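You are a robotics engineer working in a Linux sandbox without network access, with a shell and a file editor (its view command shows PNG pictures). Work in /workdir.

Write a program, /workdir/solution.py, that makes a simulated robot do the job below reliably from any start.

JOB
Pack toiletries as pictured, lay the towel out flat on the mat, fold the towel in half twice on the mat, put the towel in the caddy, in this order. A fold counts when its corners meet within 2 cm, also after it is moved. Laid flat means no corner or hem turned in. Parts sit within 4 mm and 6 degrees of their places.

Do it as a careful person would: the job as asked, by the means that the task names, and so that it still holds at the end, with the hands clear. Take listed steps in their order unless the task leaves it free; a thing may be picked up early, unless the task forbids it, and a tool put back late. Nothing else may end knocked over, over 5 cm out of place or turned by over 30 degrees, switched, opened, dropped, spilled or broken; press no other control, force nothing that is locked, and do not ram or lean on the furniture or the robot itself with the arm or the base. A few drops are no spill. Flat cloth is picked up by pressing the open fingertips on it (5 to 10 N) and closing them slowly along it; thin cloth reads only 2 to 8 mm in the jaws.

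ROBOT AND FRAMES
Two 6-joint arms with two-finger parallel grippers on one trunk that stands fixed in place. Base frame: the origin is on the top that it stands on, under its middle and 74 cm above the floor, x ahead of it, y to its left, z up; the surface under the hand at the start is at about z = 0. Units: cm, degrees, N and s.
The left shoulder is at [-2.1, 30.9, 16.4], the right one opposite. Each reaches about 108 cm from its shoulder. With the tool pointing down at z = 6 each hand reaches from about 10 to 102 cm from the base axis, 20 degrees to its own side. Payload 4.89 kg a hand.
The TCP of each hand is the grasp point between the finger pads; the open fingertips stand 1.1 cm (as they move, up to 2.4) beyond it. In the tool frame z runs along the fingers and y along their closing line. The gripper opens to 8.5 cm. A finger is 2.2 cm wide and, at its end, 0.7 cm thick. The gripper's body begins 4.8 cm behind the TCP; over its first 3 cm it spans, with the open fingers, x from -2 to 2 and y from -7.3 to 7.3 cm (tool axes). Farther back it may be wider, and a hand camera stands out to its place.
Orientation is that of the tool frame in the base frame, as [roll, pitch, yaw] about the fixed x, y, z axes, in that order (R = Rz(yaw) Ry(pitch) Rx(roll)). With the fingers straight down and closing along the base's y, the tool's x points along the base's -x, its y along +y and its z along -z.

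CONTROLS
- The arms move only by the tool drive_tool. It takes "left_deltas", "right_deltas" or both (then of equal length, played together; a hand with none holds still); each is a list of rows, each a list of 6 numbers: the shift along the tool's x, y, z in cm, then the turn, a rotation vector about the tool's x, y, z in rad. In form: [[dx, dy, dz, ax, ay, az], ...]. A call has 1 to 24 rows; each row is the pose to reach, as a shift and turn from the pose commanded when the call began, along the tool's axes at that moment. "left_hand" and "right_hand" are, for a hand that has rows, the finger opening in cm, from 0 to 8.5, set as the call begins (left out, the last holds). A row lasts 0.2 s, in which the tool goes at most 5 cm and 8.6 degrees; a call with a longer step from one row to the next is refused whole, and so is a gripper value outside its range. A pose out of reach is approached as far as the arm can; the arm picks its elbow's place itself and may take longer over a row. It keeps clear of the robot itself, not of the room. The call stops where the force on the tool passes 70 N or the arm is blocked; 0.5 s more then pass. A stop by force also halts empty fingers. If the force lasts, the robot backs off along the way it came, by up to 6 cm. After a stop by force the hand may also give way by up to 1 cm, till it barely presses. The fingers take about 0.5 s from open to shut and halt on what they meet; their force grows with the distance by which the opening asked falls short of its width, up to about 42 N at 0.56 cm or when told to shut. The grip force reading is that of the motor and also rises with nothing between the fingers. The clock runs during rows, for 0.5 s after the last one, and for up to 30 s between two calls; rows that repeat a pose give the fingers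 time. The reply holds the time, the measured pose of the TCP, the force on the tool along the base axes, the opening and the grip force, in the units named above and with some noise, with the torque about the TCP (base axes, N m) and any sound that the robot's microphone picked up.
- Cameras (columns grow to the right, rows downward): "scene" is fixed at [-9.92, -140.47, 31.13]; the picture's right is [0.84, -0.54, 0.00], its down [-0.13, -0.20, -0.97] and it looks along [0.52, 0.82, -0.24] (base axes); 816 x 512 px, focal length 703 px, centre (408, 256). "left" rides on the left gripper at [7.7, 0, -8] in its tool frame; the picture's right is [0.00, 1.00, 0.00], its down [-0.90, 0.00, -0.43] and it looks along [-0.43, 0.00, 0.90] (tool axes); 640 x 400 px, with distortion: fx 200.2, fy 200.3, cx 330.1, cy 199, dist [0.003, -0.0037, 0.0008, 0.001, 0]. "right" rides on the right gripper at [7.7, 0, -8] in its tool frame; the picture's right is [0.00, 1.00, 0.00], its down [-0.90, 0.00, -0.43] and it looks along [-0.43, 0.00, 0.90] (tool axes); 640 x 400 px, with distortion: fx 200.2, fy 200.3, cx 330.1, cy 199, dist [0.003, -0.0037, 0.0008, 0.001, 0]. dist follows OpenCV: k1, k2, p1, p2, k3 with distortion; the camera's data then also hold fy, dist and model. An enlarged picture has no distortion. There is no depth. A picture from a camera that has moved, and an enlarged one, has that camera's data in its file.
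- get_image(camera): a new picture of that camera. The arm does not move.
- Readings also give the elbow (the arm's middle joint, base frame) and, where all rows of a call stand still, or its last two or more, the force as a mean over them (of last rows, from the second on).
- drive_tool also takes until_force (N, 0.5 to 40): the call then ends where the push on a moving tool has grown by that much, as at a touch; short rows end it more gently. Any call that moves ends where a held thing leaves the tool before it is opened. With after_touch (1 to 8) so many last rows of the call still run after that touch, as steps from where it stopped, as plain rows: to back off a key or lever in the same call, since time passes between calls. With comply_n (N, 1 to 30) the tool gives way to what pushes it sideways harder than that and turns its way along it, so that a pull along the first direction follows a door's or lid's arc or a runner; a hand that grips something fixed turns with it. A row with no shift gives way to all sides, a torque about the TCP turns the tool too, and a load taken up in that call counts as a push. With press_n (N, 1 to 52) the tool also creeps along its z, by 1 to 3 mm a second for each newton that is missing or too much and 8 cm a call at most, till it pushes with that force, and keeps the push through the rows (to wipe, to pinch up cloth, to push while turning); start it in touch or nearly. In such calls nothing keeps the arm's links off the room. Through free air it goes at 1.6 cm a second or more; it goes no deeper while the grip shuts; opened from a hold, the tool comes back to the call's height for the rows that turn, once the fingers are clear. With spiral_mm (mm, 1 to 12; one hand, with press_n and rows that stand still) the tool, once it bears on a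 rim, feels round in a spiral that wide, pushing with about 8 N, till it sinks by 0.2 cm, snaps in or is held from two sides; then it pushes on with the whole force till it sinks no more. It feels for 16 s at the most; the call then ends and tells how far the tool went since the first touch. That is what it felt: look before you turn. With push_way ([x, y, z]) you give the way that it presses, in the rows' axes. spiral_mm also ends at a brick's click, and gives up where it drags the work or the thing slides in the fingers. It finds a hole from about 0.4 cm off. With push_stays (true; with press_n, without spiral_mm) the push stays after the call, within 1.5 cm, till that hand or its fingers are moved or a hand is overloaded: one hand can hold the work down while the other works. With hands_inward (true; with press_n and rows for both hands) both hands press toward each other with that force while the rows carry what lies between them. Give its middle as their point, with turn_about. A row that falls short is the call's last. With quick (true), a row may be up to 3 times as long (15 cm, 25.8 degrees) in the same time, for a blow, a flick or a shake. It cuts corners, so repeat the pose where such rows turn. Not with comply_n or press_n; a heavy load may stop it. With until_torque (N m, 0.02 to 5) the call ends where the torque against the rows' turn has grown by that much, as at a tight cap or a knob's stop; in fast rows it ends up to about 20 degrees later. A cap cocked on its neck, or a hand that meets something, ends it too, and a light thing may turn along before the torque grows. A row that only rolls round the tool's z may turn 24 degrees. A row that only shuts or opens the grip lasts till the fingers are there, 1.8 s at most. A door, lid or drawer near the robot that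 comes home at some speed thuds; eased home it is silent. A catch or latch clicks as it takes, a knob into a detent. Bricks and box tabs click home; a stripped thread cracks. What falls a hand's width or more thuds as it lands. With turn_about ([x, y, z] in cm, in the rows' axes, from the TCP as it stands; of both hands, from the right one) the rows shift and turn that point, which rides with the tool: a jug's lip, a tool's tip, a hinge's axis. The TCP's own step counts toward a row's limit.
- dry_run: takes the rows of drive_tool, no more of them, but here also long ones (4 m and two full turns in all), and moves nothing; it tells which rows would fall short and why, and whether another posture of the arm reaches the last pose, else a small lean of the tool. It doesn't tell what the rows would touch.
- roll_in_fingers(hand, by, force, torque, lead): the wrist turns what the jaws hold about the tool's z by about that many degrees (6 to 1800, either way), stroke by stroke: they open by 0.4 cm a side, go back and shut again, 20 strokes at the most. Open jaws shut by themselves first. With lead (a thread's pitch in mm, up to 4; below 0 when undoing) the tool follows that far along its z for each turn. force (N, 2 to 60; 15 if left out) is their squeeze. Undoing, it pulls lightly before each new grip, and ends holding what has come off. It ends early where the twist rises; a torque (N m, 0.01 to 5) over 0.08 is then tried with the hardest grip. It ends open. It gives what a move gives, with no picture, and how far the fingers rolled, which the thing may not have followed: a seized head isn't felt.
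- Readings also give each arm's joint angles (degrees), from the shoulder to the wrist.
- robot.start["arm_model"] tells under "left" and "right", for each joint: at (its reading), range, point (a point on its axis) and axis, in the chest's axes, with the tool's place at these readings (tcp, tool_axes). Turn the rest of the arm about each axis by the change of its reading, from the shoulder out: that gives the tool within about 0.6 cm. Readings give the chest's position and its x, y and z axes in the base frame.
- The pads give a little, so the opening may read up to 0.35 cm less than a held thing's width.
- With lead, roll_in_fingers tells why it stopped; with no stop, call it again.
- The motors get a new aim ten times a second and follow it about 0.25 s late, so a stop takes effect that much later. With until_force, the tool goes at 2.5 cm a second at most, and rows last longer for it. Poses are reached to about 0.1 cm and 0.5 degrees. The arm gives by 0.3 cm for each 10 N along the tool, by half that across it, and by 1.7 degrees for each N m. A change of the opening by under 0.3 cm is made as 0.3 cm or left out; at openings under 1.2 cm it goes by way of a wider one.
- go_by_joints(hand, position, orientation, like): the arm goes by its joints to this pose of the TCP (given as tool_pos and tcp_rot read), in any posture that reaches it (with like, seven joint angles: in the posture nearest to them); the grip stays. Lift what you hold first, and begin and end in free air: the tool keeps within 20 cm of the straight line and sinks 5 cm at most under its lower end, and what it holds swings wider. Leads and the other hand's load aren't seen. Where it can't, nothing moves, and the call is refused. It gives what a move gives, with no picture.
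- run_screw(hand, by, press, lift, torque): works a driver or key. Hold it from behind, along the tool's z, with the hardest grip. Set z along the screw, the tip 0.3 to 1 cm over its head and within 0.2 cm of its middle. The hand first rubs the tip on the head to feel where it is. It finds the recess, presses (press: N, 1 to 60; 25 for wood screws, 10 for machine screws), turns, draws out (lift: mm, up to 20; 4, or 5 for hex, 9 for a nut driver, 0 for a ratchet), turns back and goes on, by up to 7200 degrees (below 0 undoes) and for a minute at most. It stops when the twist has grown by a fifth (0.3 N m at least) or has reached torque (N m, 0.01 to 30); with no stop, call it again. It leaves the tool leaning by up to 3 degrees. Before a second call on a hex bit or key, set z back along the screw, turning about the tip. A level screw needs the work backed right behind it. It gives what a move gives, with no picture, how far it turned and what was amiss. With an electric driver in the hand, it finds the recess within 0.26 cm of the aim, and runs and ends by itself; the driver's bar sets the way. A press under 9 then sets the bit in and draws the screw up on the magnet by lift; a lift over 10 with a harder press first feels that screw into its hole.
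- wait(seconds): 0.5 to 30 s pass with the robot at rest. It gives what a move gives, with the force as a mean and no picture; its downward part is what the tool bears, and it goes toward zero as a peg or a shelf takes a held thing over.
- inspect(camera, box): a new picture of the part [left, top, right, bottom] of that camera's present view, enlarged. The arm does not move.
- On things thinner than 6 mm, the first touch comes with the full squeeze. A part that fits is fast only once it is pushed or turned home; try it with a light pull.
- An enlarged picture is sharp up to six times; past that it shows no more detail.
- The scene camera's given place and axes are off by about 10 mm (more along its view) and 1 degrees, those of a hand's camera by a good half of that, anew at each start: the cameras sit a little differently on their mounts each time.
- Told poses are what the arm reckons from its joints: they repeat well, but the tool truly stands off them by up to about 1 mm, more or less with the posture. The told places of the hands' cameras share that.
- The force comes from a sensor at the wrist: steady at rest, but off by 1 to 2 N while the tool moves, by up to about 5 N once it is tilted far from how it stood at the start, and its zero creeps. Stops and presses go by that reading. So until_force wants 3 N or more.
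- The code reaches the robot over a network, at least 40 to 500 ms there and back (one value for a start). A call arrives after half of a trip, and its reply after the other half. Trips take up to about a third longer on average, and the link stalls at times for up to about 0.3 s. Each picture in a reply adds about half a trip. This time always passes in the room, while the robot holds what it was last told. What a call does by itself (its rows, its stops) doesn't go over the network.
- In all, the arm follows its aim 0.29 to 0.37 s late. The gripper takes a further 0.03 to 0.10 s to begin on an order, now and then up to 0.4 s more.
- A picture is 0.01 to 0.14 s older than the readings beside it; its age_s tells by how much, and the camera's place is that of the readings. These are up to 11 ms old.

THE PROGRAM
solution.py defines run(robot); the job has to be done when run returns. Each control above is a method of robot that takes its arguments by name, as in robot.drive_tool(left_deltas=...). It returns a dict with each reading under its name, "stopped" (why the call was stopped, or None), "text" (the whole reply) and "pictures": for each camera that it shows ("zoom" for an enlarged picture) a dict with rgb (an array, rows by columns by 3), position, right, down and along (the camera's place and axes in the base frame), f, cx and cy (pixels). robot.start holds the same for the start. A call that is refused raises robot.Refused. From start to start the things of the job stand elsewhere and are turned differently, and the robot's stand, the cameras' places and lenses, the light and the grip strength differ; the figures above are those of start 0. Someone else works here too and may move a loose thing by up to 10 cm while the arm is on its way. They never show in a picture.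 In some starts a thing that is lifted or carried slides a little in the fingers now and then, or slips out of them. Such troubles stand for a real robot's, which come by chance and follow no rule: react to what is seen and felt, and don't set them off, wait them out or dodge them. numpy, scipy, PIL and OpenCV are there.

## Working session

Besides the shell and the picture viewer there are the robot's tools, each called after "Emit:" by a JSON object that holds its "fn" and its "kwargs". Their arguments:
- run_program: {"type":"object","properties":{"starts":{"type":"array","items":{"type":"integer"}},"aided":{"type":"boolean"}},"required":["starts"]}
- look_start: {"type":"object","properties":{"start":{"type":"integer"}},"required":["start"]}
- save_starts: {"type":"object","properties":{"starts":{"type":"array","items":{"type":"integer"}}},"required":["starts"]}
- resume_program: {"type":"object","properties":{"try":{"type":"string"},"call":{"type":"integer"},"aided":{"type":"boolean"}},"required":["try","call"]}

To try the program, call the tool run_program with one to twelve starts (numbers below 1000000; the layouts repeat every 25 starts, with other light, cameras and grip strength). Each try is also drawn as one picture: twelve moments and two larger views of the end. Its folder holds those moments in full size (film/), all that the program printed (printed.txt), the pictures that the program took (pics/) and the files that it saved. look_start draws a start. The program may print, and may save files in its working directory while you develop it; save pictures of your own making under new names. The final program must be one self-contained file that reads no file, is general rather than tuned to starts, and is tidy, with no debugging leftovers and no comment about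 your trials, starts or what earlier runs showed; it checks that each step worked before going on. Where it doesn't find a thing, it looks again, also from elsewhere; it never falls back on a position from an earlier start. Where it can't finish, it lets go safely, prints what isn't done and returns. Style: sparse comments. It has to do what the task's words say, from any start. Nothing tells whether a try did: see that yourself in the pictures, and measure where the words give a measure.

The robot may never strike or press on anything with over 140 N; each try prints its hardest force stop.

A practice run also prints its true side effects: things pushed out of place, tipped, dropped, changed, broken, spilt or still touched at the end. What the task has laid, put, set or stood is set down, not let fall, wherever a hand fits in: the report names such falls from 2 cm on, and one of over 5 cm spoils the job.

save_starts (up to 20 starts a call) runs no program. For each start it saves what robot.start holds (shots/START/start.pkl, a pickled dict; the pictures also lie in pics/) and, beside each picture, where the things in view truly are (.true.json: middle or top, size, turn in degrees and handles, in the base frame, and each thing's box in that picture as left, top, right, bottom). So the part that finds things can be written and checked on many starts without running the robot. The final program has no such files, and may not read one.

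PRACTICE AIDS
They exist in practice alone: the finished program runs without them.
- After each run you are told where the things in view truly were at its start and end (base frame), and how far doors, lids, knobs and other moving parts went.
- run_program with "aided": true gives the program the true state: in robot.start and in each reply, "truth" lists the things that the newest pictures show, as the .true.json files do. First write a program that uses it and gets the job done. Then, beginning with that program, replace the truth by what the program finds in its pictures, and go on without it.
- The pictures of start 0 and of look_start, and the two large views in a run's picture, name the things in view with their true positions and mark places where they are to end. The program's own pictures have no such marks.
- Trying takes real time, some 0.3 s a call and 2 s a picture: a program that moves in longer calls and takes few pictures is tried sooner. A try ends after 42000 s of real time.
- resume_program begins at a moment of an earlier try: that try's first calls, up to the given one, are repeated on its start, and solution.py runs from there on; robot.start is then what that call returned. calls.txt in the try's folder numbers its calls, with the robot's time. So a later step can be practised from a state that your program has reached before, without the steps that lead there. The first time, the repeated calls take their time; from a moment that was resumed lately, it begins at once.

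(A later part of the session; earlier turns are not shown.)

```bash
cd /workdir && cat src/d_towel.py
```

```text
# ---------------------------------------------------------------- the towel

CORNERS = np.array([(-1, 1), (-1, -1), (1, -1), (1, 1)])


class Towel:
    """The towel as one picture shows it. Places are (x, y) in a frame that lies on the table."""

    def __init__(self, view, base, level=0.5):
        self.view, self.base, self.level = view, base, level
        self.area = self.patch()
        contours, _ = cv2.findContours(self.area, cv2.RETR_EXTERNAL, cv2.CHAIN_APPROX_NONE)
        expect(contours)
        self.pixels = np.vstack(contours)[:, 0]

    def patch(self):
        """The teal stripes and the white between them, which is brighter and warmer than the mat."""
        view = self.view
        teal = view.mask(TEAL) & view.silhouette([block(56, 90, 0, 0)], frame(30.5, self.base[1, 3] + 8))
        away = cv2.distanceTransform(1 - teal, cv2.DIST_L2, 3)
        whiteness = cv2.GaussianBlur(view.log @ np.float32([2, 1, -2]), (0, 0), 0.8)
        plain = view.neutral & (view.hand == 0) & (away > 3)
        expect((plain & (away < 12)).sum() > 100)
        bright = np.percentile(whiteness[plain & (away < 12)], 85)
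        dark = np.percentile(whiteness[plain & (away < 70)], 25)
        white = view.neutral & (whiteness > bright - np.clip(0.55 * (bright - dark), 0.3, 0.7))
        blend = (away < 5) & (abs(wrap(view.hue - TEAL.hue)) < TEAL.spread) & (view.saturation > 0.28)
        mask = cv2.morphologyEx(teal | (white | blend) & (view.hand == 0), cv2.MORPH_CLOSE, np.ones((7, 7)))
        count, labels = cv2.connectedComponents(cv2.morphologyEx(mask, cv2.MORPH_OPEN, np.ones((3, 3))))
        shares = np.bincount(labels[teal > 0], minlength=count)
        return ((labels > 0) & (shares[labels] > 0.1 * teal.sum())).astype(np.uint8)

    def centred(self):
        """The same in the towel's own frame, at the height that its folds give it."""
        _, sides, yaw = cv2.minAreaRect(self.outline().astype(np.float32))
        self.base = self.base @ frame(yaw=wrap(yaw + 90 * np.argmin(sides), 180))
        self.level = (0.5, 1.0, 1.8)[self.folds]
        corners = self.corners
        self.base = self.base @ frame(*corners.mean(0), 0, bearing(CORNERS[:, 1] @ corners) - 90)
        return self

    def is_cut_off(self):
        return self.area.sum() > self.area[1:-1, 1:-1].sum()

    def outline(self, level=None):
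        return apply(inv(self.base), self.view.ground(self.pixels, level or self.level))[:, :2]

    def corner(self, ahead, left):
        points = self.outline()
        return points[np.argmax(points @ (ahead, left))]

    @property
    def corners(self):
        return np.array([self.corner(*signs) for signs in CORNERS])

    @property
    def ends(self):
        return norm(self.corners[[0, 1]] - self.corners[[3, 2]], axis=1)

    @property
    def edges(self):
        return norm(self.corners[[0, 3]] - self.corners[[1, 2]], axis=1)

    @property
    def folds(self):
        return 0 if self.ends.max() > 20 else 1 if self.edges.max() > 35 else 2

    def span(self, signs, axis, level):
        """From a corner along an axis to the crease, just inside the towel's edge."""
        inward = (self.corner(*signs) - self.outline(level)) * signs
        return inward[abs(inward[:, 1 - axis] - 4) < 2, axis].max(initial=0)

    def from_above(self, image):
        """The image around the towel, a millimetre to the pixel; rows run along y."""
        grid = np.meshgrid(np.arange(-20, 20, 0.1), np.arange(-28, 28, 0.1), [self.level], indexing="ij")
        return self.view.sample(image, apply(self.base, np.stack(grid, -1)[:, :, 0]))

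    def bare_end(self):
        """Folded twice: how much of the lower half's white end shows beyond the upper half's teal one."""
        white, teal = (self.from_above(mask)[160:240].argmax(1)
                       for mask in (self.area, self.area & self.view.mask(TEAL)))
        return np.percentile(teal - white, 90) / 10

    def is_smooth(self):
        """The stripes' edges run straight across, unless a hem is turned in."""
        inner = cv2.erode(self.from_above(self.area), np.ones((31, 31))) > 0
        stripes = self.from_above(self.view.log[..., 1] - self.view.log[..., 0])
        across, along = np.abs(np.gradient(cv2.GaussianBlur(stripes, (0, 0), 1.5)))
        edges = inner & (np.hypot(across, along) > 0.04)
        note("jog", 100 * (edges & (across > along)).sum() / (1 + edges.sum()))
        return (edges & (across > along)).sum() < 0.02 * edges.sum()


def arc(start, end, height):
    """Points along a half ellipse."""
    angles = np.linspace(0, np.pi, 21)[1:, None]
    return start + np.subtract(end, start) * (1 - np.cos(angles)) / 2 + np.sin(angles) * (0, 0, height)


def lower_tip(base, x, z, lean, opening=1.5):
    """A hand that leans out along a frame's x, its lower fingertip at this place in the frame."""
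    return base @ frame(x, 0, z, 0, lean) @ tool(-opening / 2, 0, tip_reach(opening), -90)


class Folder:
    """Lays the towel on the mat, folds it twice and puts it in the caddy.

    Points are those of the fingertips, in the frame that the towel had at the last overview.
    """

    def __init__(self, rig, packer):
        self.rig, self.packer = rig, packer
        self.mat = self.towel = self.near = self.far = None

    def run(self):
        self.find_mat()
        for turn in range(14):
            try:
                if self.advance(self.overview(), turn):
                    return
            except Setback:
                note("SETBACK", where())
                break
        raise Unfinished("the towel would not lie as it should")

    def advance(self, towel, turn):
        """Takes the step that the towel's state calls for; tells whether it is in the caddy."""
        ends, edges = towel.ends, towel.edges
        note("sides", ends, edges, inv(self.mat) @ towel.base)
        if towel.folds == 0:
            note("STAGE flat")
            if self.slide_to(3, 1.8, 3):
                pass
            elif ends.min() > 26.3 and edges.min() > 42.3 and towel.is_smooth():
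                self.fold_once()
            else:
                self.smooth()
        elif towel.folds == 1:
            note("STAGE once")
            if self.slide_to(-1.5, 4.5, 10):
                pass
            elif not towel.is_smooth():
                self.turn_hem_out(towel.corners, 3 * (turn % 2))
            elif ends.max() < 15 and edges.max() < 46.3:
                self.fold_twice()
            else:
                raise Unfinished("the corners of the first fold don't meet")
        else:
            note("STAGE twice", towel.bare_end())
            if towel.bare_end() > 2.5:
                self.turn_end_out(towel.corner(-1, -1))
            elif ends.max() < 17 and edges.max() < 25:
                return self.stow()
            else:
                raise Unfinished("the corners of the second fold don't meet")
        return False

    # finding

    def find_mat(self):
        """Finds the mat with the right hand's camera and calibrates the left hand's camera on it."""
        left, right = self.rig.left, self.rig.right
        for y in (min(self.packer.caddy[1, 3] + 55, 5), -30, 0, -55):
            right.travel(tool(40, y, 32), 22, opening=8.5)
            views = [right.look()]
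            for rough, sighting in views[0].candidates(MAT):
                pose = fit([sighting], nearest_turn(rough @ frame(yaw=90), 0), ON_LEVEL)
                if sighting.agreement(pose) > 0.8 and sighting.misfit(pose) < 2:
                    self.mat = pose
            if self.mat is not None:
                break
        else:
            raise Unfinished("the mat was not found")
        y = self.mat[1, 3]
        note("mat", self.mat)
        self.park(right)
        for pose in (tool(42, y + 20, 16, -90), tool(41, y + 4, 26), tool(42, y + 2, 22, 70)):
            left.travel(pose, 26)
            views.append(left.look())
        found, gap = calibrate(left, views, {MAT: self.mat})
        note("left calibrated", gap, found[MAT], spot(left.mount), turn_between(np.eye(4), left.mount))
        self.near, self.far = (left, right) if y > 2 else (right, left)

    def park(self, arm):
        y = self.mat[1, 3]
        arm.travel(tool(36, max(y + 50, 45), 32) if arm.side > 0 else tool(40, min(y - 45, -45), 28), 26)

    def overview(self):
        self.park(self.far)
        middle = self.mat @ frame(0, 4)
        for _ in range(3):
            self.near.travel(tool(np.clip(middle[0, 3] + 3, 33, 45), middle[1, 3], 28), 22, opening=8.5)
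            self.towel = Towel(self.near.look(spot(middle)), self.mat).centred()
            if not self.towel.is_cut_off():
                break
            middle = self.towel.base
        return self.towel

    def look(self, arm):
        return Towel(arm.look(), self.towel.base, self.towel.level)

    def look_closely(self, arm, signs):
        """A corner's place as seen from where the hand is; it must lie where the overview showed it."""
        corner = self.look(arm).corner(*signs)
        note("closely", corner, corner - self.towel.corner(*signs))
        expect(norm(corner - self.towel.corner(*signs)) < 1.5)
        return corner

    # moving

    def tips(self, arm, point, turn, opening):
        """With a turn of 90 the jaws close along x and the camera is on the outer side."""
        return arm.within_reach(self.towel.base @ tool(*point, -turn * arm.side)) @ frame(z=-tip_reach(opening))

    def approach(self, points, turn, opening):
        for arm in (self.near, self.far):
            if arm in points:
                arm.travel(self.tips(arm, points[arm], turn, opening), 22, opening=opening)

    def move(self, ways, turn, opening, step=4.0):
        """Moves the fingertips of each hand through its points, all hands together."""
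        poses = {arm: [self.tips(arm, point, turn, opening) for point in way] for arm, way in ways.items()}
        paths = {arm: arm.path(*way, way[-1], step=step) for arm, way in poses.items()}
        expect(self.rig.drive(paths, opening=opening or None))

    def touch(self, places, level, turn, opening):
        self.move({arm: [(*place, level + 4), (*place, level + 1.2)] for arm, place in places.items()}, turn, opening, 3)
        for arm in places:
            arm.move(shifted(arm.pose, z=-3), step=0.4, until_force=3.5)

    def lift(self, arms, by):
        return self.rig.drive({arm: arm.path(*[shifted(arm.pose, z=by)] * 2) for arm in arms})

    def pinch(self, places, layers, turn, opening):
        """Presses the open fingertips on the cloth and closes them along it."""
        self.touch(places, 0.5 * layers, turn, opening)
        self.rig.drive({arm: [arm.pose] * 2 for arm in places}, opening=0, press_n=7)
        self.lift(places, 0.6)
        expect(all(arm.opening > 0.29 * layers for arm in places))

    def let_go(self):
        arms = (self.near, self.far)
        self.rig.drive({arm: [arm.pose] for arm in arms}, opening=4.5)
        self.lift(arms, 4)

    # laying out

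    def slide_to(self, ahead, slack, skew):
        """Unless the towel lies about there on the mat, both hands draw it there."""
        goal = self.mat @ frame(ahead, 0.5)
        if apart(goal, self.towel.base) < slack and abs(heading(goal) - heading(self.towel.base)) < skew:
            return False
        left = 13 if self.towel.folds else 7
        self.draw({self.rig.left: (0, left), self.rig.right: (0, left - 26.5)}, goal, 90)
        return True

    def draw(self, places, goal, turn):
        """Slides the towel to the goal under fingertips that press on it."""
        shift = goal @ inv(self.towel.base)
        self.approach({arm: (*place, 7) for arm, place in places.items()}, turn, 7.5)
        self.touch(places, self.towel.level, turn, 7.5)
        self.rig.drive({arm: arm.path(*[shift @ arm.pose] * 2, step=1.2) for arm in places}, press_n=5)
        self.lift(places, 5)

    def smooth(self):
        """Strokes from the middle out past the corners, just above the cloth."""
        arms = (self.near, self.far)
        self.approach({arm: (0, 11 * arm.side, 6) for arm in arms}, 0, 1.5)
        for ahead in (-1, 1):
            stroke = np.array([(3, 11, 4), (3, 11, 0.9), (14, 22, 0.9), (14, 22, 4)])
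            self.move({arm: stroke * (ahead * arm.side, arm.side, 1) for arm in arms}, 0, 1.5, 1.5)

    # folding

    def fold_once(self):
        """Both hands bring the far corners onto the near ones, a little to the right of them:
        the second fold shifts the inner layers back."""
        towel, arms = self.towel, (self.near, self.far)
        self.approach({arm: (*towel.corner(1, arm.side) - (6, 7 * arm.side), 5) for arm in arms}, 90, 4.8)
        grips = {arm: self.look_closely(arm, (1, arm.side)) - (2.75, 2.4 * arm.side) for arm in arms}
        self.pinch(grips, 1, 90, 4.8)
        holds = {self.rig.left: (6.3, -3.25), self.rig.right: (7.05, 1.3)}

        def aim(arm, hand):
            held = self.look(arm)
            corner, span = held.corner(-1, arm.side), held.span((-1, arm.side), 0, 1.2)
            note("WIDTH", arm.name[0], hand - corner, span)
            goal = corner + holds[arm]
            return corner, goal + (0.6 * (hand[0] - 2 * (span - 13.5) - goal[0]), 0)

        ends = {arm: towel.corner(-1, arm.side) + holds[arm] + (2, 0) for arm in arms}
        corners = self.bring_over(grips, ends, aim, 90, (0.8, 3.1, 6))
        self.let_go()
        self.turn_hem_out([corners[self.rig.left], corners[self.rig.right]])

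    def fold_twice(self):
        """One hand brings the left end onto the right one."""
        towel, arm = self.towel, self.near
        self.approach({arm: (*towel.corner(-1, 1) + (7, -4.2), 6)}, 0, 5)
        grip = self.look_closely(arm, (-1, 1)) + (6.9, -4.1)
        self.pinch({arm: grip}, 2, 0, 5)

        def aim(arm, hand):
            held = self.look(arm)
            corner, span = held.corner(-1, -1), held.span((-1, -1), 1, 1.6)
            note("WIDTH", hand - corner, span)
            goal = corner + (7.0, 8.8)
            return corner, goal + (0, 0.5 * (hand[1] - 2 * (span - 23.05) - goal[1]))

        corners = self.bring_over({arm: grip}, {arm: towel.corner(-1, -1) + (7.3, 11)}, aim, 0, (1.2, 5.1, 9))
        self.let_go()
        self.turn_end_out(corners[arm])

    def bring_over(self, grips, ends, aim, turn, heights):
        """Swings the held edge over and swings again till the crease lies right.

        aim tells, for a hand at a place, the corner that it goes to and where the hand should be.
        """
        low, high, bow = heights
        ways = {arm: arc((*grips[arm], low), (*end, high), bow) for arm, end in ends.items()}
        self.move(ways, turn, 0)
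        for _ in range(3):
            aims = {arm: aim(arm, way[-1, :2]) for arm, way in ways.items()}
            shifts = {arm: np.append(aims[arm][1] - way[-1, :2], 0) for arm, way in ways.items()}
            error = max(map(norm, shifts.values()))
            if error > 5:
                break
            back = 7 if error > 0.35 else 1
            self.move({arm: [*way[:-back - 1:-1], *way[-back:] + shifts[arm]] for arm, way in ways.items()}, turn, 0)
            ways = {arm: way + shifts[arm] for arm, way in ways.items()}
            if back == 1:
                break
        return {arm: corner for arm, (corner, _) in aims.items()}

    def turn_hem_out(self, corners, inset=0):
        """A hem that was pinched from above falls back on the fold; the fingers catch its edge and lift it over."""
        stroke = [(11.3, 7), (11.3, 2.3), (10.3, 1.5), (6.8, 1.5), (5.5, 2.4), (4, 2.9), (0.5, 2.9), (0.5, 6)]
        starts = {self.rig.left: corners[0] - (0, 7.7 + inset), self.rig.right: corners[1] + (0, 6.5 + inset)}
        self.rake({arm: [(x + ahead, y, z) for ahead, z in stroke] for arm, (x, y) in starts.items()}, 0, 8)

    def turn_end_out(self, corner):
        stroke = [(17, 8), (15.5, 3), (9, 2.8), (6.5, 3.8), (3, 4), (3, 8)]
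        self.rake({self.near: [(*corner + (6.5, left), z) for left, z in stroke]}, 90, 5.5)

    def rake(self, ways, turn, opening):
        if any(arm.pose[2, 3] > 16 for arm in ways):
            self.approach({arm: way[0] for arm, way in ways.items()}, turn, opening)
        self.move({arm: way[:1] for arm, way in ways.items()}, turn, opening)
        self.move(ways, turn, opening, 0.9)

    # stowing

    def stow(self):
        self.scoop(self.present())
        self.lay_in()
        arm = self.rig.right
        arm.travel(self.packer.caddy @ tool(-2, -1, 16.4, -90), opening=8.5)
        arm.look()
        note("STAGE stowed")
        return True

    def present(self):
        """Draws the towel to where both hands get at its open end. Returns a frame there, x pointing outward."""
        arm = self.rig.right
        goal = frame(36, max(self.mat[1, 3] - 18, -25), 0, 55) @ frame(y=11)
        self.park(self.rig.left)
        self.draw({arm: (0, 0)}, goal, -90)
        arm.travel(goal @ tool(0, -4, 20, -90))
        towel = Towel(arm.look(), goal).centred()
        note("STAGE presented", inv(goal) @ towel.base, towel.corners, towel.bare_end())
        expect(apart(towel.base, goal) < 3)
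        return towel.base @ frame(0, towel.corners[1:3, 1].mean(), 0, -90)

    def scoop(self, end):
        """The left hand bunches the open end into an arch, and the right one gets a finger under it."""
        arm, helper = self.rig.right, self.rig.left
        middle = end @ frame(y=0.4)
        arm.travel(lower_tip(middle, 7, 2, 55, 6), 10, opening=6)
        stops = [end @ frame(-4.5, 0, z, 0, -30) @ tool(0, 0, tip_reach(8.5)) for z in (6.5, 4, 0.3)]
        helper.travel(stops[0], 20, opening=8.5)
        helper.move(stops[1])
        helper.move(stops[2], step=0.4, until_force=3.5)
        helper.stay(2, opening=7, press_n=6)
        arm.move(lower_tip(middle, 1, 0.72, 48, 6))
        arm.move(lower_tip(middle, -1, 0.72, 48, 6), lower_tip(middle, -1.8, 1, 62, 6), step=0.3)
        helper.stay(2, opening=5.5, press_n=6)
        arm.move(lower_tip(middle, -2.5, 1, 62, 6), step=0.4)
        helper.stay(2, opening=8.5, press_n=5)
        helper.move(helper.pose @ frame(z=-6))
        self.park(helper)
        note("STAGE entered", JAW(arm))
        for opening in (4, 2.5, 0):
            arm.move(lower_tip(middle, -2.5, 1.2, 50, max(opening, 1.5)), opening=opening)
        expect(arm.move(lower_tip(middle, -6, 10, 40), lower_tip(middle, -14, 26, 30), step=2))
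        note("STAGE scooped", arm.opening, JAW(arm))

    def lay_in(self):
        """Lands the hanging crease at the bay's near wall and draws the towel taut toward the divider.
        The last stretch goes back and sideways, which spreads the drooping corners."""
        arm, packer = self.rig.right, self.packer

        def over_bay(x, y, *rest):
            return lower_tip(packer.caddy @ frame(y=y), x, *rest)

        for _ in range(3):
            arm.travel(over_bay(-8, 0, 26, 25))
            moved = packer.follow_caddy(arm.look())
            note("STAGE hang", moved, packer.caddy)
            if moved < 1:
                break
        way = [(-14.5, 0, 25, 25), (-14.5, 0, 20.5, 25), (-5.5, 0, 16, 30), (0, -0.5, 10, 40), (2.4, -1, 6.5, 42),
               (0.5, 0.5, 2.8, 42)]
        expect(arm.move(*(over_bay(*place) for place in way), step=1.2))
        arm.move(over_bay(*way[-1], 4.5), opening=4.5)
        arm.move(over_bay(6.5, 0.5, 5.7, 42, 4.5), step=0.6)
```

```bash
cd /workdir && cat tmp/y1.py; echo -------; cat tmp/y0.py; echo ------; cat xb.sh build.sh; echo -----; cat src/e_run.py; echo ----; cat src/z_dev.py
```

```text
def dev_run(robot):
    f = resumed(robot); arm, C = f.rig.right, f.packer.caddy; f.overview(); REL('start', f.towel.base)
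    B = xpresent2(f); REL('before', B); y0 = f.towel.corners[[0, 3], 1].mean() - 5.5
    H = lambda F, x, y, z, o=1.6: F @ tool(x, y, z + tip_reach(o), 180)
    arm.travel(H(B, 0, y0, 5, 7), 9); arm.move(H(B, 0, y0, 0.3, 7), step=0.4, until_force=3.5)
    arm.stay(2, opening=0, press_n=7); arm.rise(0.6); REL(f'pinched {arm.opening}', B)
    arm.move(H(B, 0, y0, 7), step=1.2); REL('lifted', B); SCENE(apply(B, (0, 3, 3)), 18, 'lift')
    G = C @ frame(-4.5, 3.5, 0, 180)
    arm.move(H(G, 0, -10, 7), step=1.5); REL('at wall', G); SCENE(apply(C, (-4, 10, 3)), 18, 'wall')
    arm.move(H(G, 0, y0 - 2.2, 6), step=1.5); REL('over', G); SCENE(apply(C, (-4, 5, 3)), 18, 'over')
    arm.move(H(G, 0, y0 - 2.7, 3), H(G, 0, y0 - 2.7, 0.3), step=0.4, until_force=3.5); REL('down', G); SCENE(apply(C, (-4, 3, 3)), 18, 'down')
    for o in (3.4, 5.2, 7): arm.move(shifted(arm.pose, *0.9 * G[:2, 1]), opening=o, press_n=5)
    REL('spread', G); SCENE(apply(C, (-4, 3, 3)), 18, 'spread')
    E = xturn(f, G); arm.travel(C @ tool(-4, 4, 16, 90)); arm.look(); REL('end', E)
-------
def SAVE(p, im, kind, tag=''):
    p = dict(p); p['rgb'] = np.ascontiguousarray(im); cv2.putText(p['rgb'], tag, (5, p['rgb'].shape[0] - 12), 0, 1.3, (255, 255, 0), 3)
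    pickle.dump(dict(pic=p), open(f'w{SPY.n:03d}_{kind}.pkl', 'wb')); return ''
def JAW(arm, tag='', box=(210, 110, 450, 260)):
    p = SPY.inspect(camera=arm.name, box=list(box))['pictures']['zoom']
    return SAVE(p, (255 * (np.rot90(p['rgb'], -1 if p['right'][2] < 0 else 1) / 255) ** .7).astype('u1'), 'jaw', tag)
def SIDE(arm, at, size=16, tag=''):
    x, y, z = apply(inv(arm.pose @ frame(CAMERA_OFFSET, 0, -8, pitch=-25.6)), at)
    u, v, w = 330 + 200 * y / z, 199 - 200 * x / z, min(200 * size / z, 318); h = w * 400 / 640
    u = np.clip(u, w, 640 - w); v = np.clip(v, h, 400 - h)
    p = SPY.inspect(camera=arm.name, box=[int(u - w), int(v - h), int(u + w), int(v + h)])['pictures']['zoom']
    return SAVE(p, p['rgb'][::-1, ::-1] if p['down'][2] > 0.3 else p['rgb'], 'side', tag)
def SCENE(at, size=22, tag=''):
    global _SP
    if '_SP' not in globals(): _SP = SPY.get_image(camera='scene')['pictures']['scene']
    p = _SP
    d = np.array(at) - p['position']; z = d @ p['along']
    u, v = p['cx'] + p['f'] * (d @ p['right']) / z, p['cy'] + p['f'] * (d @ p['down']) / z
    H, W = p['rgb'].shape[:2]; w = min(W / 2, size * p['f'] / z); h = w * H / W
    u = np.clip(u, w, W - w); v = np.clip(v, h, H - h)
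    p = SPY.inspect(camera='scene', box=[int(u - w), int(v - h), int(u + w), int(v + h)])['pictures']['zoom']
    return SAVE(p, p['rgb'], 'side', tag)
def offs(F):
    c = apply(inv(F), TW()); return (c - c[1])[[0, 2, 3], :2]
fm = lambda a: ''.join('(%.1f %.1f)' % tuple(v) for v in a)
def REL(tag, F):
    c = TW(); print('  # REL', tag, fm(offs(F)), '=%.1f' % max(norm((a - b)[:2]) for a in c for b in c), 'c1', apply(inv(F), c[1]).round(1), 'z', c[[2, 3, 0], 2], 'top', SPY.all['towel']['top_z'], file=_log, flush=True)
def LT(base, x, z, lean, o=1.5, y=0): return base @ frame(x, y, z, 0, lean) @ tool(-o / 2, 0, tip_reach(o), 90)
def xpresent(f, H=90):
    arm = f.rig.right; E = frame(37, max(f.mat[1, 3] - 18, -25), 0, H); goal = E @ frame(7, 11)
    f.park(f.rig.left); f.draw({arm: (0, 0)}, goal, -90)
    return xcorner(f, E)
def xcorner(f, E):
    arm = f.rig.right
    arm.travel(E @ tool(0, -4, 16, -70), opening=8.5)
    t = Towel(arm.look(), E, 1.2); return E @ frame(*t.corner(-1, -1))
def xfind(f, goal):
    arm = f.rig.right
    arm.travel(goal @ tool(5, -4, 20, 0), opening=8.5)
    t = Towel(arm.look(), goal).centred()
    return t.base @ frame(t.corner(-1, -1)[0], t.corners[1:3, 1].mean())
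def xpresent(f):
    arm = f.rig.right; goal = frame(36, max(f.mat[1, 3] - 18, -25), 0, 55) @ frame(y=11)
    f.park(f.rig.left); f.draw({arm: (0, 0)}, goal, -90); return goal
def xenter(f, K, at=7.4, depth=2.5):
    arm, helper = f.rig.right, f.rig.left; end = K @ frame(at, 0, 0, -90)
    arm.travel(LT(end, 7, 2, 55, 6), 10, opening=6)
    stops = [end @ frame(-4.5, -0.4, h, 0, -30) @ tool(0, 0, tip_reach(8.5)) for h in (6.5, 4, 0.3)]
    helper.travel(stops[0], 20, opening=8.5); helper.move(stops[1]); helper.move(stops[2], step=0.4, until_force=3.5)
    helper.stay(2, opening=7, press_n=6)
    arm.move(LT(end, 1, 0.72, 48, 6)); arm.move(LT(end, -1, 0.72, 48, 6), LT(end, -1.8, 1.0, 62, 6), step=0.3)
    helper.stay(2, opening=5.5, press_n=6)
    arm.move(LT(end, -depth, 1.0, 62, 6), step=0.4)
    helper.stay(2, opening=8.5, press_n=5); helper.move(helper.pose @ frame(z=-6))
def xpin(f, K, x=10.5, y=8.5):
    helper = f.rig.left
    stops = [K @ frame(x, y, h, -90, -30) @ tool(0, 0, tip_reach(3)) for h in (6.5, 4, 0.3)]
    helper.move(stops[0]); helper.move(stops[1], opening=3); helper.move(stops[2], step=0.4, until_force=4.5)
def xenter(f, K, at=4.8, depth=2.5, os=(7.5, 6.2, 5), inset=4.5, side=0):
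    arm, helper = f.rig.right, f.rig.left; end = K @ frame(at + side, 0, 0, -90)
    arm.travel(LT(end, 7, 2, 55, 6), 10, opening=6)
    stops = [end @ frame(-inset, -side, h, 0, -30) @ tool(0, 0, tip_reach(os[0])) for h in (6.5, 4, 0.3)]
    helper.travel(stops[0], 20, opening=os[0]); helper.move(stops[1]); helper.move(stops[2], step=0.4, until_force=3.5)
    helper.stay(2, opening=os[1], press_n=6)
    arm.move(LT(end, 1, 0.72, 48, 6)); JAW(arm, 'arch'); arm.move(LT(end, -1, 0.72, 48, 6), LT(end, -1.8, 1.0, 62, 6), step=0.3)
    helper.stay(2, opening=os[2], press_n=6)
    arm.move(LT(end, -depth, 1.0, 62, 6), step=0.4)
    helper.stay(2, opening=os[0], press_n=5); helper.move(helper.pose @ frame(z=-6)); REL('in', K)
    for o in (4, 2.5, 0): arm.move(LT(end, -depth, 1.2, 52, max(o, 1.5)), opening=o)
    JAW(arm, 'shut'); REL(f'shut {arm.opening}', K)
    D = K @ frame(at, depth, 0, bearing((at - 7, depth - 11.5)))
    def P(s, z, lean, o=1.5, D=D, G=inv(D @ frame(z=1.2)) @ end): return D @ frame(s, 0, z, 0, lean - 52) @ LT(G, -depth, 1.2, 52, o)
    D2 = K @ frame(14 - at, depth, 0, bearing((7 - at, depth - 11.5)))
    f.U = lambda s, z, lean, o=1.5, y=0, D2=D2: D2 @ frame(s, y, z, 0, lean) @ frame(-o, yaw=180) @ P(0, 0, 0, o, np.eye(4))
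    return D, P
def LOW(f, K, tag='', which=(0, 1)):
    arm = f.rig.right
    for k in which:
        at, yaw = (((6, 0), -90), ((1, 4), -128))[k]
        pose = K @ frame(*at, 0, yaw) @ frame(7, 0, 5.8, 0, 62) @ tool(0, 0, 1.1, 90) @ frame(-4)
        f.rig.drive({arm: arm.route(pose, 9)}, opening=8.5)
        p = SPY.inspect(camera='right', box=[130, 0, 530, 250])['pictures']['zoom']; im = np.rot90(p['rgb'], 1); h = im.shape[0]
        SAVE(p, im[int(h * .3):int(h * .62)], 'low', tag)
def xpat(f, K, x, y, yaw, o0, o1, n=5):
    arm = f.rig.right; P = lambda z: K @ tool(x, y, z + tip_reach(o0), yaw)
    arm.travel(P(8), 9, opening=o0); arm.move(P(0.3), step=0.4, until_force=3.5)
    arm.stay(3, opening=o1, press_n=n); arm.rise(6)
def xpresent2(f):
    arm = f.rig.right; goal = frame(35, f.mat[1, 3] - 11, 0, -179); f.park(f.rig.left)
    f.draw({arm: (0, 0)}, goal, 90) if 0 else None
    f.approach({arm: (0, 0, 7)}, 90, 7.5); f.touch({arm: (0, 0)}, 1.8, 90, 7.5)
    base = f.towel.base; held = inv(base) @ arm.pose
    mid = frame(*(spot(base) + spot(goal)) / 2, -90)
    arm.move(mid @ held, goal @ held, step=1.2, press_n=5); arm.rise(5)
    arm.travel(tool(*goal[:2, 3] + (4, 0), 20), opening=7)
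    f.towel = Towel(arm.look(), goal).centred(); return f.towel.base
def xturn(f, base):
    arm, C = f.rig.right, f.packer.caddy; held = inv(base) @ arm.pose
    def at(phi): c, s = np.cos(np.radians(phi)), np.sin(np.radians(phi)); return C @ frame(-4.5, -8.5 + (22.5 * c + 14.5 * s) / 2, 0, 180 + phi)
    for ps in ((15, 30), (45, 60), (75, 90)):
        arm.move(*[at(p) @ held for p in ps], step=1, press_n=5); REL(f'turn {ps[-1]}', at(ps[-1])); SCENE(apply(C, (-4, 3, 3)), 18, str(ps[-1]))
    arm.rise(6); return at(90)
------
#!/bin/bash
cd /workdir; ./build.sh "tmp/state.py tmp/y0.py tmp/y1.py"
#!/bin/bash
# build.sh [extra.py]: dev build;  build.sh final: without notes and harness
cd /workdir
if [ "$1" = final ]; then cat src/[a-e]_*.py | grep -v '^ *note(' > solution.py; else cat src/[a-e]_*.py src/z_dev.py $1 > solution.py; fi
python3 -m py_compile solution.py; python3 -m pyflakes solution.py 2>/dev/null
-----
def run(robot):
    rig = Rig(robot)
    rig.drive({arm: arm.path(tool(*arm.pose[:2, 3], 38)) for arm in (rig.left, rig.right)})
    rig.left.travel(tool(36, 55, 40))
    packer = Packer(rig.right)
    try:
        packer.run()
        note("STAGE packed")
        Folder(rig, packer).run()
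    except Unfinished as reason:
        note("UNFINISHED", reason)
----


# ================================================================ dev harness
import pickle, sys, traceback
np.set_printoptions(precision=2, suppress=True, linewidth=250)
_log = open('log.txt', 'w')
def _fmt(a):
    if isinstance(a, np.ndarray) and a.shape == (4, 4): return f'{np.r_[spot(a), heading(a)]}'
    if isinstance(a, (float, np.floating)): return f'{a:.2f}'
    return str(a).replace('\n', '')
def note(*a): print('  #', *map(_fmt, a), file=_log, flush=True)
def where(): return [f'{f.name}:{f.line[:50]}' for f in traceback.extract_tb(sys.exc_info()[2]) if f.name != 'expect'][-1]
_WATCH = ('caddy', 'soap dish', 'pink soap', 'soap dish lid', 'travel shampoo', 'shampoo cap', 'towel', 'white toiletry tray', 'caddy leaflet', 'mosquito trap', 'emergency lantern', 'charging chart')
class _Spy:
    def __init__(s, robot): s._r = robot; s.start = robot.start; s.Refused = robot.Refused; s.n = 0; s.T = {}; s.truth = robot.start.get('truth'); s.all = {}
    def __getattr__(s, name):
        f = getattr(s._r, name)
        def call(**kw):
            rep = f(**kw); s.n += 1; s.last = rep
            who = [fr.name for fr in traceback.extract_stack()[:-1] if fr.name not in ('drive', 'move', 'stay', 'travel', '_look', 'look', '<listcomp>', '<dictcomp>')][-1]
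            if name == 'drive_tool':
                for h in ('left', 'right'):
                    if h + '_deltas' in kw:
                        o = {k: round(v, 1) for k, v in kw.items() if isinstance(v, (int, float))}
                        snd = [l for l in rep['text'].split('\n') if not l.startswith(('left_', 'right_', 'time_s', 'chest', 'stopped in', 'left joints', 'right joints', 'truth', 'head pan', 'stops so far'))]
                        print(f"{s.n} {who} {h[0]} t={rep['time_s']} p={rep[h+'_tool_pos']} r={rep[h+'_tcp_rot']} F={rep[h+'_contact_force']} o={rep[h+'_opening']} g={rep[h+'_grip_force']} {o or ''} {'STOP ' + rep['stopped'].replace('the force on the tool changed by as much as was asked; the', 'touch' + ' ' * 200)[11:150].strip() if rep['stopped'] else ''} {snd or ''}", file=_log, flush=True)
            if rep.get('truth'):
                s.truth = rep['truth']
                for t in s.truth:
                    if t['name'] in _WATCH and 'centre' in t:
                        s.all[t['name']] = t
                        v = np.r_[t['centre'], t['yaw'] / 10, t['tilt'] / 10] if 'yaw' in t else np.r_[np.ravel(t['own_corners']), t['top_z']] / 3
                        if t['name'] not in s.T or abs(v - s.T[t['name']]).max() > .05:
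                            s.T[t['name']] = v
                            print('      =', t['name'], *((t['centre'], t['yaw'], t['tilt']) if 'yaw' in t else (t['own_corners'], t['top_z'], t['lies_open'])), file=_log, flush=True)
            s.who = who
            return rep
        return call
_plain_look = Arm.look
def _look(self, *a, **k):
    v = _plain_look(self, *a, **k); s = self.rig.robot
    name = f'w{s.n:03d}_{s.who}_{self.name[0]}'
    print(name, file=_log, flush=True)
    pickle.dump(dict(pic=s.last['pictures']['zoom'], truth=list(s.all.values()), mount=self.mount, st={k: x for k, x in self.rig.readings.items() if k not in ('pictures', 'truth')}), open(name + '.pkl', 'wb'))
    return v
Arm.look = _look
_plain_run = run
def run(robot):
    global SPY
    SPY = _Spy(robot)
    try: (globals().get('dev_run') or _plain_run)(SPY)
    except Exception:
        print(traceback.format_exc(), file=_log, flush=True); raise
def JAW(arm):
    r = SPY.inspect(camera=arm.name, box=[230, 130, 454, 270]); p = dict(r['pictures']['zoom']); p['rgb'] = (255 * (np.rot90(p['rgb'], -1) / 255) ** .7).astype('u1').copy()
    pickle.dump(dict(pic=p), open(f'w{SPY.n:03d}_jaw.pkl', 'wb')); return ''
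```

```bash
cd /workdir && cat src/b_vision.py
```

```text
# ---------------------------------------------------------------- things and how they are seen

@dataclass(frozen=True)
class Colour:
    """A sector of the plane of log(R/G) and log(B/G), and the channel mix that shows its edges."""
    hue: float
    spread: float
    least: float
    mix: tuple


BLUE = Colour(146, 17, 0.28, (-1, 0, 1))
GREEN = Colour(-146, 22, 0.17, (-0.6, 1, -0.4))
PINK = Colour(24, 22, 0.1, (0.55, -1, 0.45))
PURPLE = Colour(76, 30, 0.25, (0.5, -1, 0.5))
YELLOW = Colour(-82, 14, 0.5, (0.3, 0.7, -1))
TEAL = Colour(174, 11, 0.45, (-1, 1, 0))
WOOD = Colour(-58, 16, 0.19, (1, 0, -1))
GREY = Colour(115, 40, 0.0, (-1, 0, 1))
OVEREXPOSED = np.log(252)


@dataclass(eq=False)
class Thing:
    """A rigid thing as convex pieces; its origin is under its middle, x along its length."""
    name: str
    colour: Colour
    shape: list

    @property
    def size(self):
        return np.vstack(self.shape).max(0) * (2, 2, 1)


@dataclass(eq=False)
class Part(Thing):
    """The fingertips take it grip_height above its foot; its seat is given in the caddy's frame."""
    grip_width: float
    grip_height: float
    seat: tuple
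    clicks: bool = False


CADDY = Thing("caddy", BLUE, [np.vstack([block(35, 19, 3.1, 3.1, 1.2), block(34.7, 18.7, 0.3, 0.3, 1.2)])])
MAT = Thing("mat", GREY, [block(40, 55, 0.2, 0.2, 1.5)])
DISH = Part("soap dish", GREEN, [block(8.6, 5.8, 0.75, 1.05), block(7.8, 5, 0.3, 1.65, 0.5)],
            5.2, 1.25, (12.72, 3.85, 0.4))
SOAP = Part("soap", PINK, [block(6.95, 4.15, 0.1, 2.4, 0.74, 0.74)], 4.2, 1.4, (12.72, 3.85, 0.8))
LID = Part("dish lid", GREEN, [block(8.62, 5.82, 0.1, 1.95)], 5.9, 0.85, (12.72, 3.85, 1.55), clicks=True)
BOTTLE = Part("shampoo", PURPLE, [block(4.34, 2.73, 0, 8.1, 0.57, 0.57), block(1.6, 1.6, 8, 9.1, 0.8)],
              2.8, 6.2, (12.7, -5.74, 0.4))
CAP = Part("shampoo cap", YELLOW, [block(2.54, 2.54, 0, 1.58, 1.27)], 2.6, 0.4, (12.7, -5.74, 8.8), clicks=True)
PARTS = (DISH, SOAP, LID, BOTTLE, CAP)
LEAFLET_X = 55.0

# How far a fit may stray from its guess: shifts and turns along the thing's own axes.
ON_LEVEL = (5, 5, 0, 0, 0, 30)
UPRIGHT = (5, 5, 1, 0, 0, 30)
ANYHOW = (2, 2, 2, 15, 15, 30)
SLID_DOWN = (0.02, 0.05, 1, 0, 0, 0)


def colour_cast(log):
    """The tint that a camera gives to the white things in its picture."""
    tint = log - log[..., 1:2]
    pale = (norm(tint, axis=2) < 0.25) & (log.max(2) < OVEREXPOSED)
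    return np.median(tint[pale & (log[..., 1] > np.percentile(log[pale, 1], 97) - 0.3)], axis=0)


class View:
    """One picture of a hand's camera."""

    def __init__(self, arm, picture):
        self.arm, self.rgb = arm, picture["rgb"].astype(np.float32)
        self.focal, self.centre = picture["f"], np.array([picture["cx"], picture["cy"]]) - 0.5
        self.told = frame(*picture["position"])
        self.told[:3, :3] = np.transpose([picture["right"], picture["down"], picture["along"]])
        self.log = np.log(cv2.GaussianBlur(self.rgb, (0, 0), 0.8) + 6)
        if arm.cast is None:
            arm.cast = colour_cast(self.log)
        self.log -= np.where(self.log > OVEREXPOSED, np.minimum(arm.cast, 0), arm.cast)
        red, blue = self.log[..., 0] - self.log[..., 1], self.log[..., 2] - self.log[..., 1]
        self.hue, self.saturation = np.degrees(np.arctan2(blue, red)), np.hypot(red, blue)
        self.neutral = (self.saturation < 0.3) & (red - blue < 0.19)
        self.hand = self.silhouette(hand_shape(arm.opening), arm.pose)
        self.masks = {}

    @property
    def camera(self):
        return self.told @ self.arm.mount

    def project(self, points):
        points = apply(inv(self.camera), points)
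        return self.centre + self.focal * points[..., :2] / np.maximum(points[..., 2:], 0.5)

    def ground(self, pixels, z):
        """Where the rays through these pixels meet the level z."""
        camera = self.camera
        rays = (np.asarray(pixels) - self.centre) / self.focal @ camera[:3, :2].T + camera[:3, 2]
        return spot(camera) + rays * (z - camera[2, 3]) / np.minimum(rays[..., 2:], -0.05)

    def sample(self, image, points):
        pixels = self.project(points)
        return map_coordinates(image, [pixels[..., 1], pixels[..., 0]], order=1, mode="nearest")

    def silhouette(self, shape, pose):
        mask = np.zeros(self.hue.shape, np.uint8)
        for piece in shape:
            pixels = self.project(apply(pose, piece)).round().astype(np.int32)
            cv2.fillPoly(mask, [cv2.convexHull(pixels)], 1)
        return mask

    def mask(self, colour):
        if colour not in self.masks:
            mask = (abs(wrap(self.hue - colour.hue)) < colour.spread) & (self.saturation > colour.least)
            if colour is GREY:
                table = np.median(np.append(self.log[self.mask(WOOD) > 0, 0], 5))
                mask = self.neutral & (self.log[..., 0] < table - 0.35)
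            mask &= (self.log.max(2) > 3.7) & (self.hand == 0)
            self.masks[colour] = cv2.morphologyEx(mask.astype(np.uint8), cv2.MORPH_OPEN, np.ones((3, 3)))
        return self.masks[colour]

    def covering(self, thing):
        """Where other things may be in front of this one."""
        if thing is MAT:
            return cv2.morphologyEx(1 - (self.mask(GREY) | self.mask(WOOD)), cv2.MORPH_OPEN, np.ones((9, 9)))
        return np.max([self.mask(colour) for colour in {GREEN, PURPLE, YELLOW, TEAL} - {thing.colour}], 0)

    def blobs(self, colour):
        """Contour and area of each patch of a colour; the bottle's is closed over its label."""
        mask = self.mask(colour)
        if colour is PURPLE:
            _, labels = cv2.connectedComponents(mask)
            before_leaflet = self.ground(np.argwhere(mask)[:, ::-1], 0)[:, 0] < LEAFLET_X
            mask = mask & np.isin(labels, labels[mask > 0][before_leaflet])
            mask = cv2.morphologyEx(mask, cv2.MORPH_CLOSE, np.ones((35, 35)))
        contours, _ = cv2.findContours(mask, cv2.RETR_EXTERNAL, cv2.CHAIN_APPROX_NONE)
        return [(contour[:, 0], cv2.drawContours(np.zeros_like(self.hand), [contour], 0, 1, -1))
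                for contour in contours if len(contour) > 20]

    def sighting(self, thing, pose):
        """What the picture shows of a thing that stands about at this pose."""
        expected = self.silhouette(thing.shape, pose)
        return Sighting(self, thing, [(contour, area) for contour, area in self.blobs(thing.colour)
                                      if (area & expected).sum() > 0.25 * area.sum()])

    def candidates(self, thing):
        """A rough pose and a sighting for each patch on the table that has the thing's colour and size."""
        found = []
        for blob in self.blobs(thing.colour):
            points = self.ground(blob[0], min(thing.size[2], 3))[:, :2].astype(np.float32)
            (x, y), sides, yaw = cv2.minAreaRect(points)
            if 5 < x < LEAFLET_X and 0.4 * thing.size.min() < min(sides) and \
                    0.5 * thing.size[0] < max(sides) < 1.3 * norm(thing.size) + thing.size[2]:
                found.append((frame(x, y, 0, yaw + 90 * np.argmax(sides)), Sighting(self, thing, [blob])))
        return found


class Sighting:
    """The area and the free outline of one thing in one picture."""

    def __init__(self, view, thing, blobs):
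        self.view, self.thing = view, thing
        self.area = sum((area for _, area in blobs), np.zeros_like(view.hand))
        self.hidden = view.hand | view.covering(thing)
        doubtful = cv2.dilate(self.hidden, np.ones((13, 13)), borderValue=1) | (1 - view.mask(thing.colour))
        channel = cv2.GaussianBlur(view.rgb @ np.float32(thing.colour.mix), (0, 0), 1)
        outline = [sharpened(contour, channel)[doubtful[contour[:, 1], contour[:, 0]] == 0]
                   for contour, _ in blobs]
        outline = np.vstack([np.zeros((0, 2)), *outline])
        self.outline = outline[::1 + len(outline) // 200]

    def gaps(self, pose):
        """Distances in pixels from the outline seen to that of the thing at this pose."""
        hulls = [ConvexHull(self.view.project(apply(pose, piece))).equations for piece in self.thing.shape]
        return np.min([(self.outline @ hull[:, :2].T + hull[:, 2]).max(1) for hull in hulls], 0)

    def misfit(self, pose):
        return np.mean([*np.minimum(abs(self.gaps(pose)), 5), 5])

    def agreement(self, pose):
        expected, shown = self.view.silhouette(self.thing.shape, pose), self.hidden == 0
        return (expected & self.area)[shown].sum() / ((expected | self.area)[shown].sum() + 10)


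def sharpened(contour, channel):
    """Moves each point of a contour across it to where the channel falls most steeply."""
    points = gaussian_filter1d(contour.astype(float), 1, axis=0, mode="wrap")
    outward = unit(gaussian_filter1d(points, 2.5, axis=0, order=1, mode="wrap")[:, ::-1] * (-1, 1))
    steps = np.arange(-4, 4.1, 0.25)
    probes = points[:, None] + steps[:, None] * outward[:, None]
    profiles = map_coordinates(channel, [probes[..., 1], probes[..., 0]], order=1, mode="nearest")
    fall = -gaussian_filter1d(profiles, 2, axis=1, order=1, mode="nearest")
    weights = np.maximum(fall - 0.6 * fall.max(1, keepdims=True), 0) + 1e-9
    return points + outward * (weights @ steps / weights.sum(1))[:, None]


def solve(gaps, freedom):
    """The values, each within about its freedom, that close the gaps; stray gaps count little."""
    spread = np.diag(freedom)[np.flatnonzero(freedom)]
    shares = np.zeros(len(spread))
    for scale in (16, 8, 8, 4, 4, 2, 2, 1, 0.6, 0.6):
        now = gaps(shares @ spread)
        slopes = np.array([(gaps(shares @ spread + 1e-3 * step) - now) / 1e-3 for step in spread])
        weighted = slopes / (4 + 4 * (now / scale) ** 2)
        change = np.linalg.solve(weighted @ slopes.T + np.eye(len(spread)), weighted @ now + shares)
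        shares -= change / max(1, abs(change).max())
    return shares @ spread


def fit(sightings, guess, freedom):
    def gaps(values):
        return np.concatenate([sighting.gaps(guess @ offset(values)) for sighting in sightings])

    return guess @ offset(solve(gaps, freedom))


def calibrate(arm, views, poses):
    """Finds how the camera sits on the hand from several views of the same things.

    Returns the things' poses and the gap, in pixels, that is left in the worst view.
    """
    sightings = [view.sighting(thing, pose) for view in views for thing, pose in poses.items()]
    sightings = [s for s in sightings if len(s.outline) > 20]
    found = {}

    def gaps(values):
        arm.mount = offset(values)
        for k, thing in enumerate(poses, 1):
            found[thing] = poses[thing] @ offset(values[6 * k:])
        return np.concatenate([[0], *(s.gaps(found[s.thing]) for s in sightings)])

    gaps(solve(gaps, (0.7,) * 6 + ON_LEVEL * len(poses)))
    left = [[abs(s.gaps(found[s.thing])) for s in sightings if s.view is view] for view in views]
    return found, max(np.median(np.concatenate(each or [[np.inf]])) for each in left)
```

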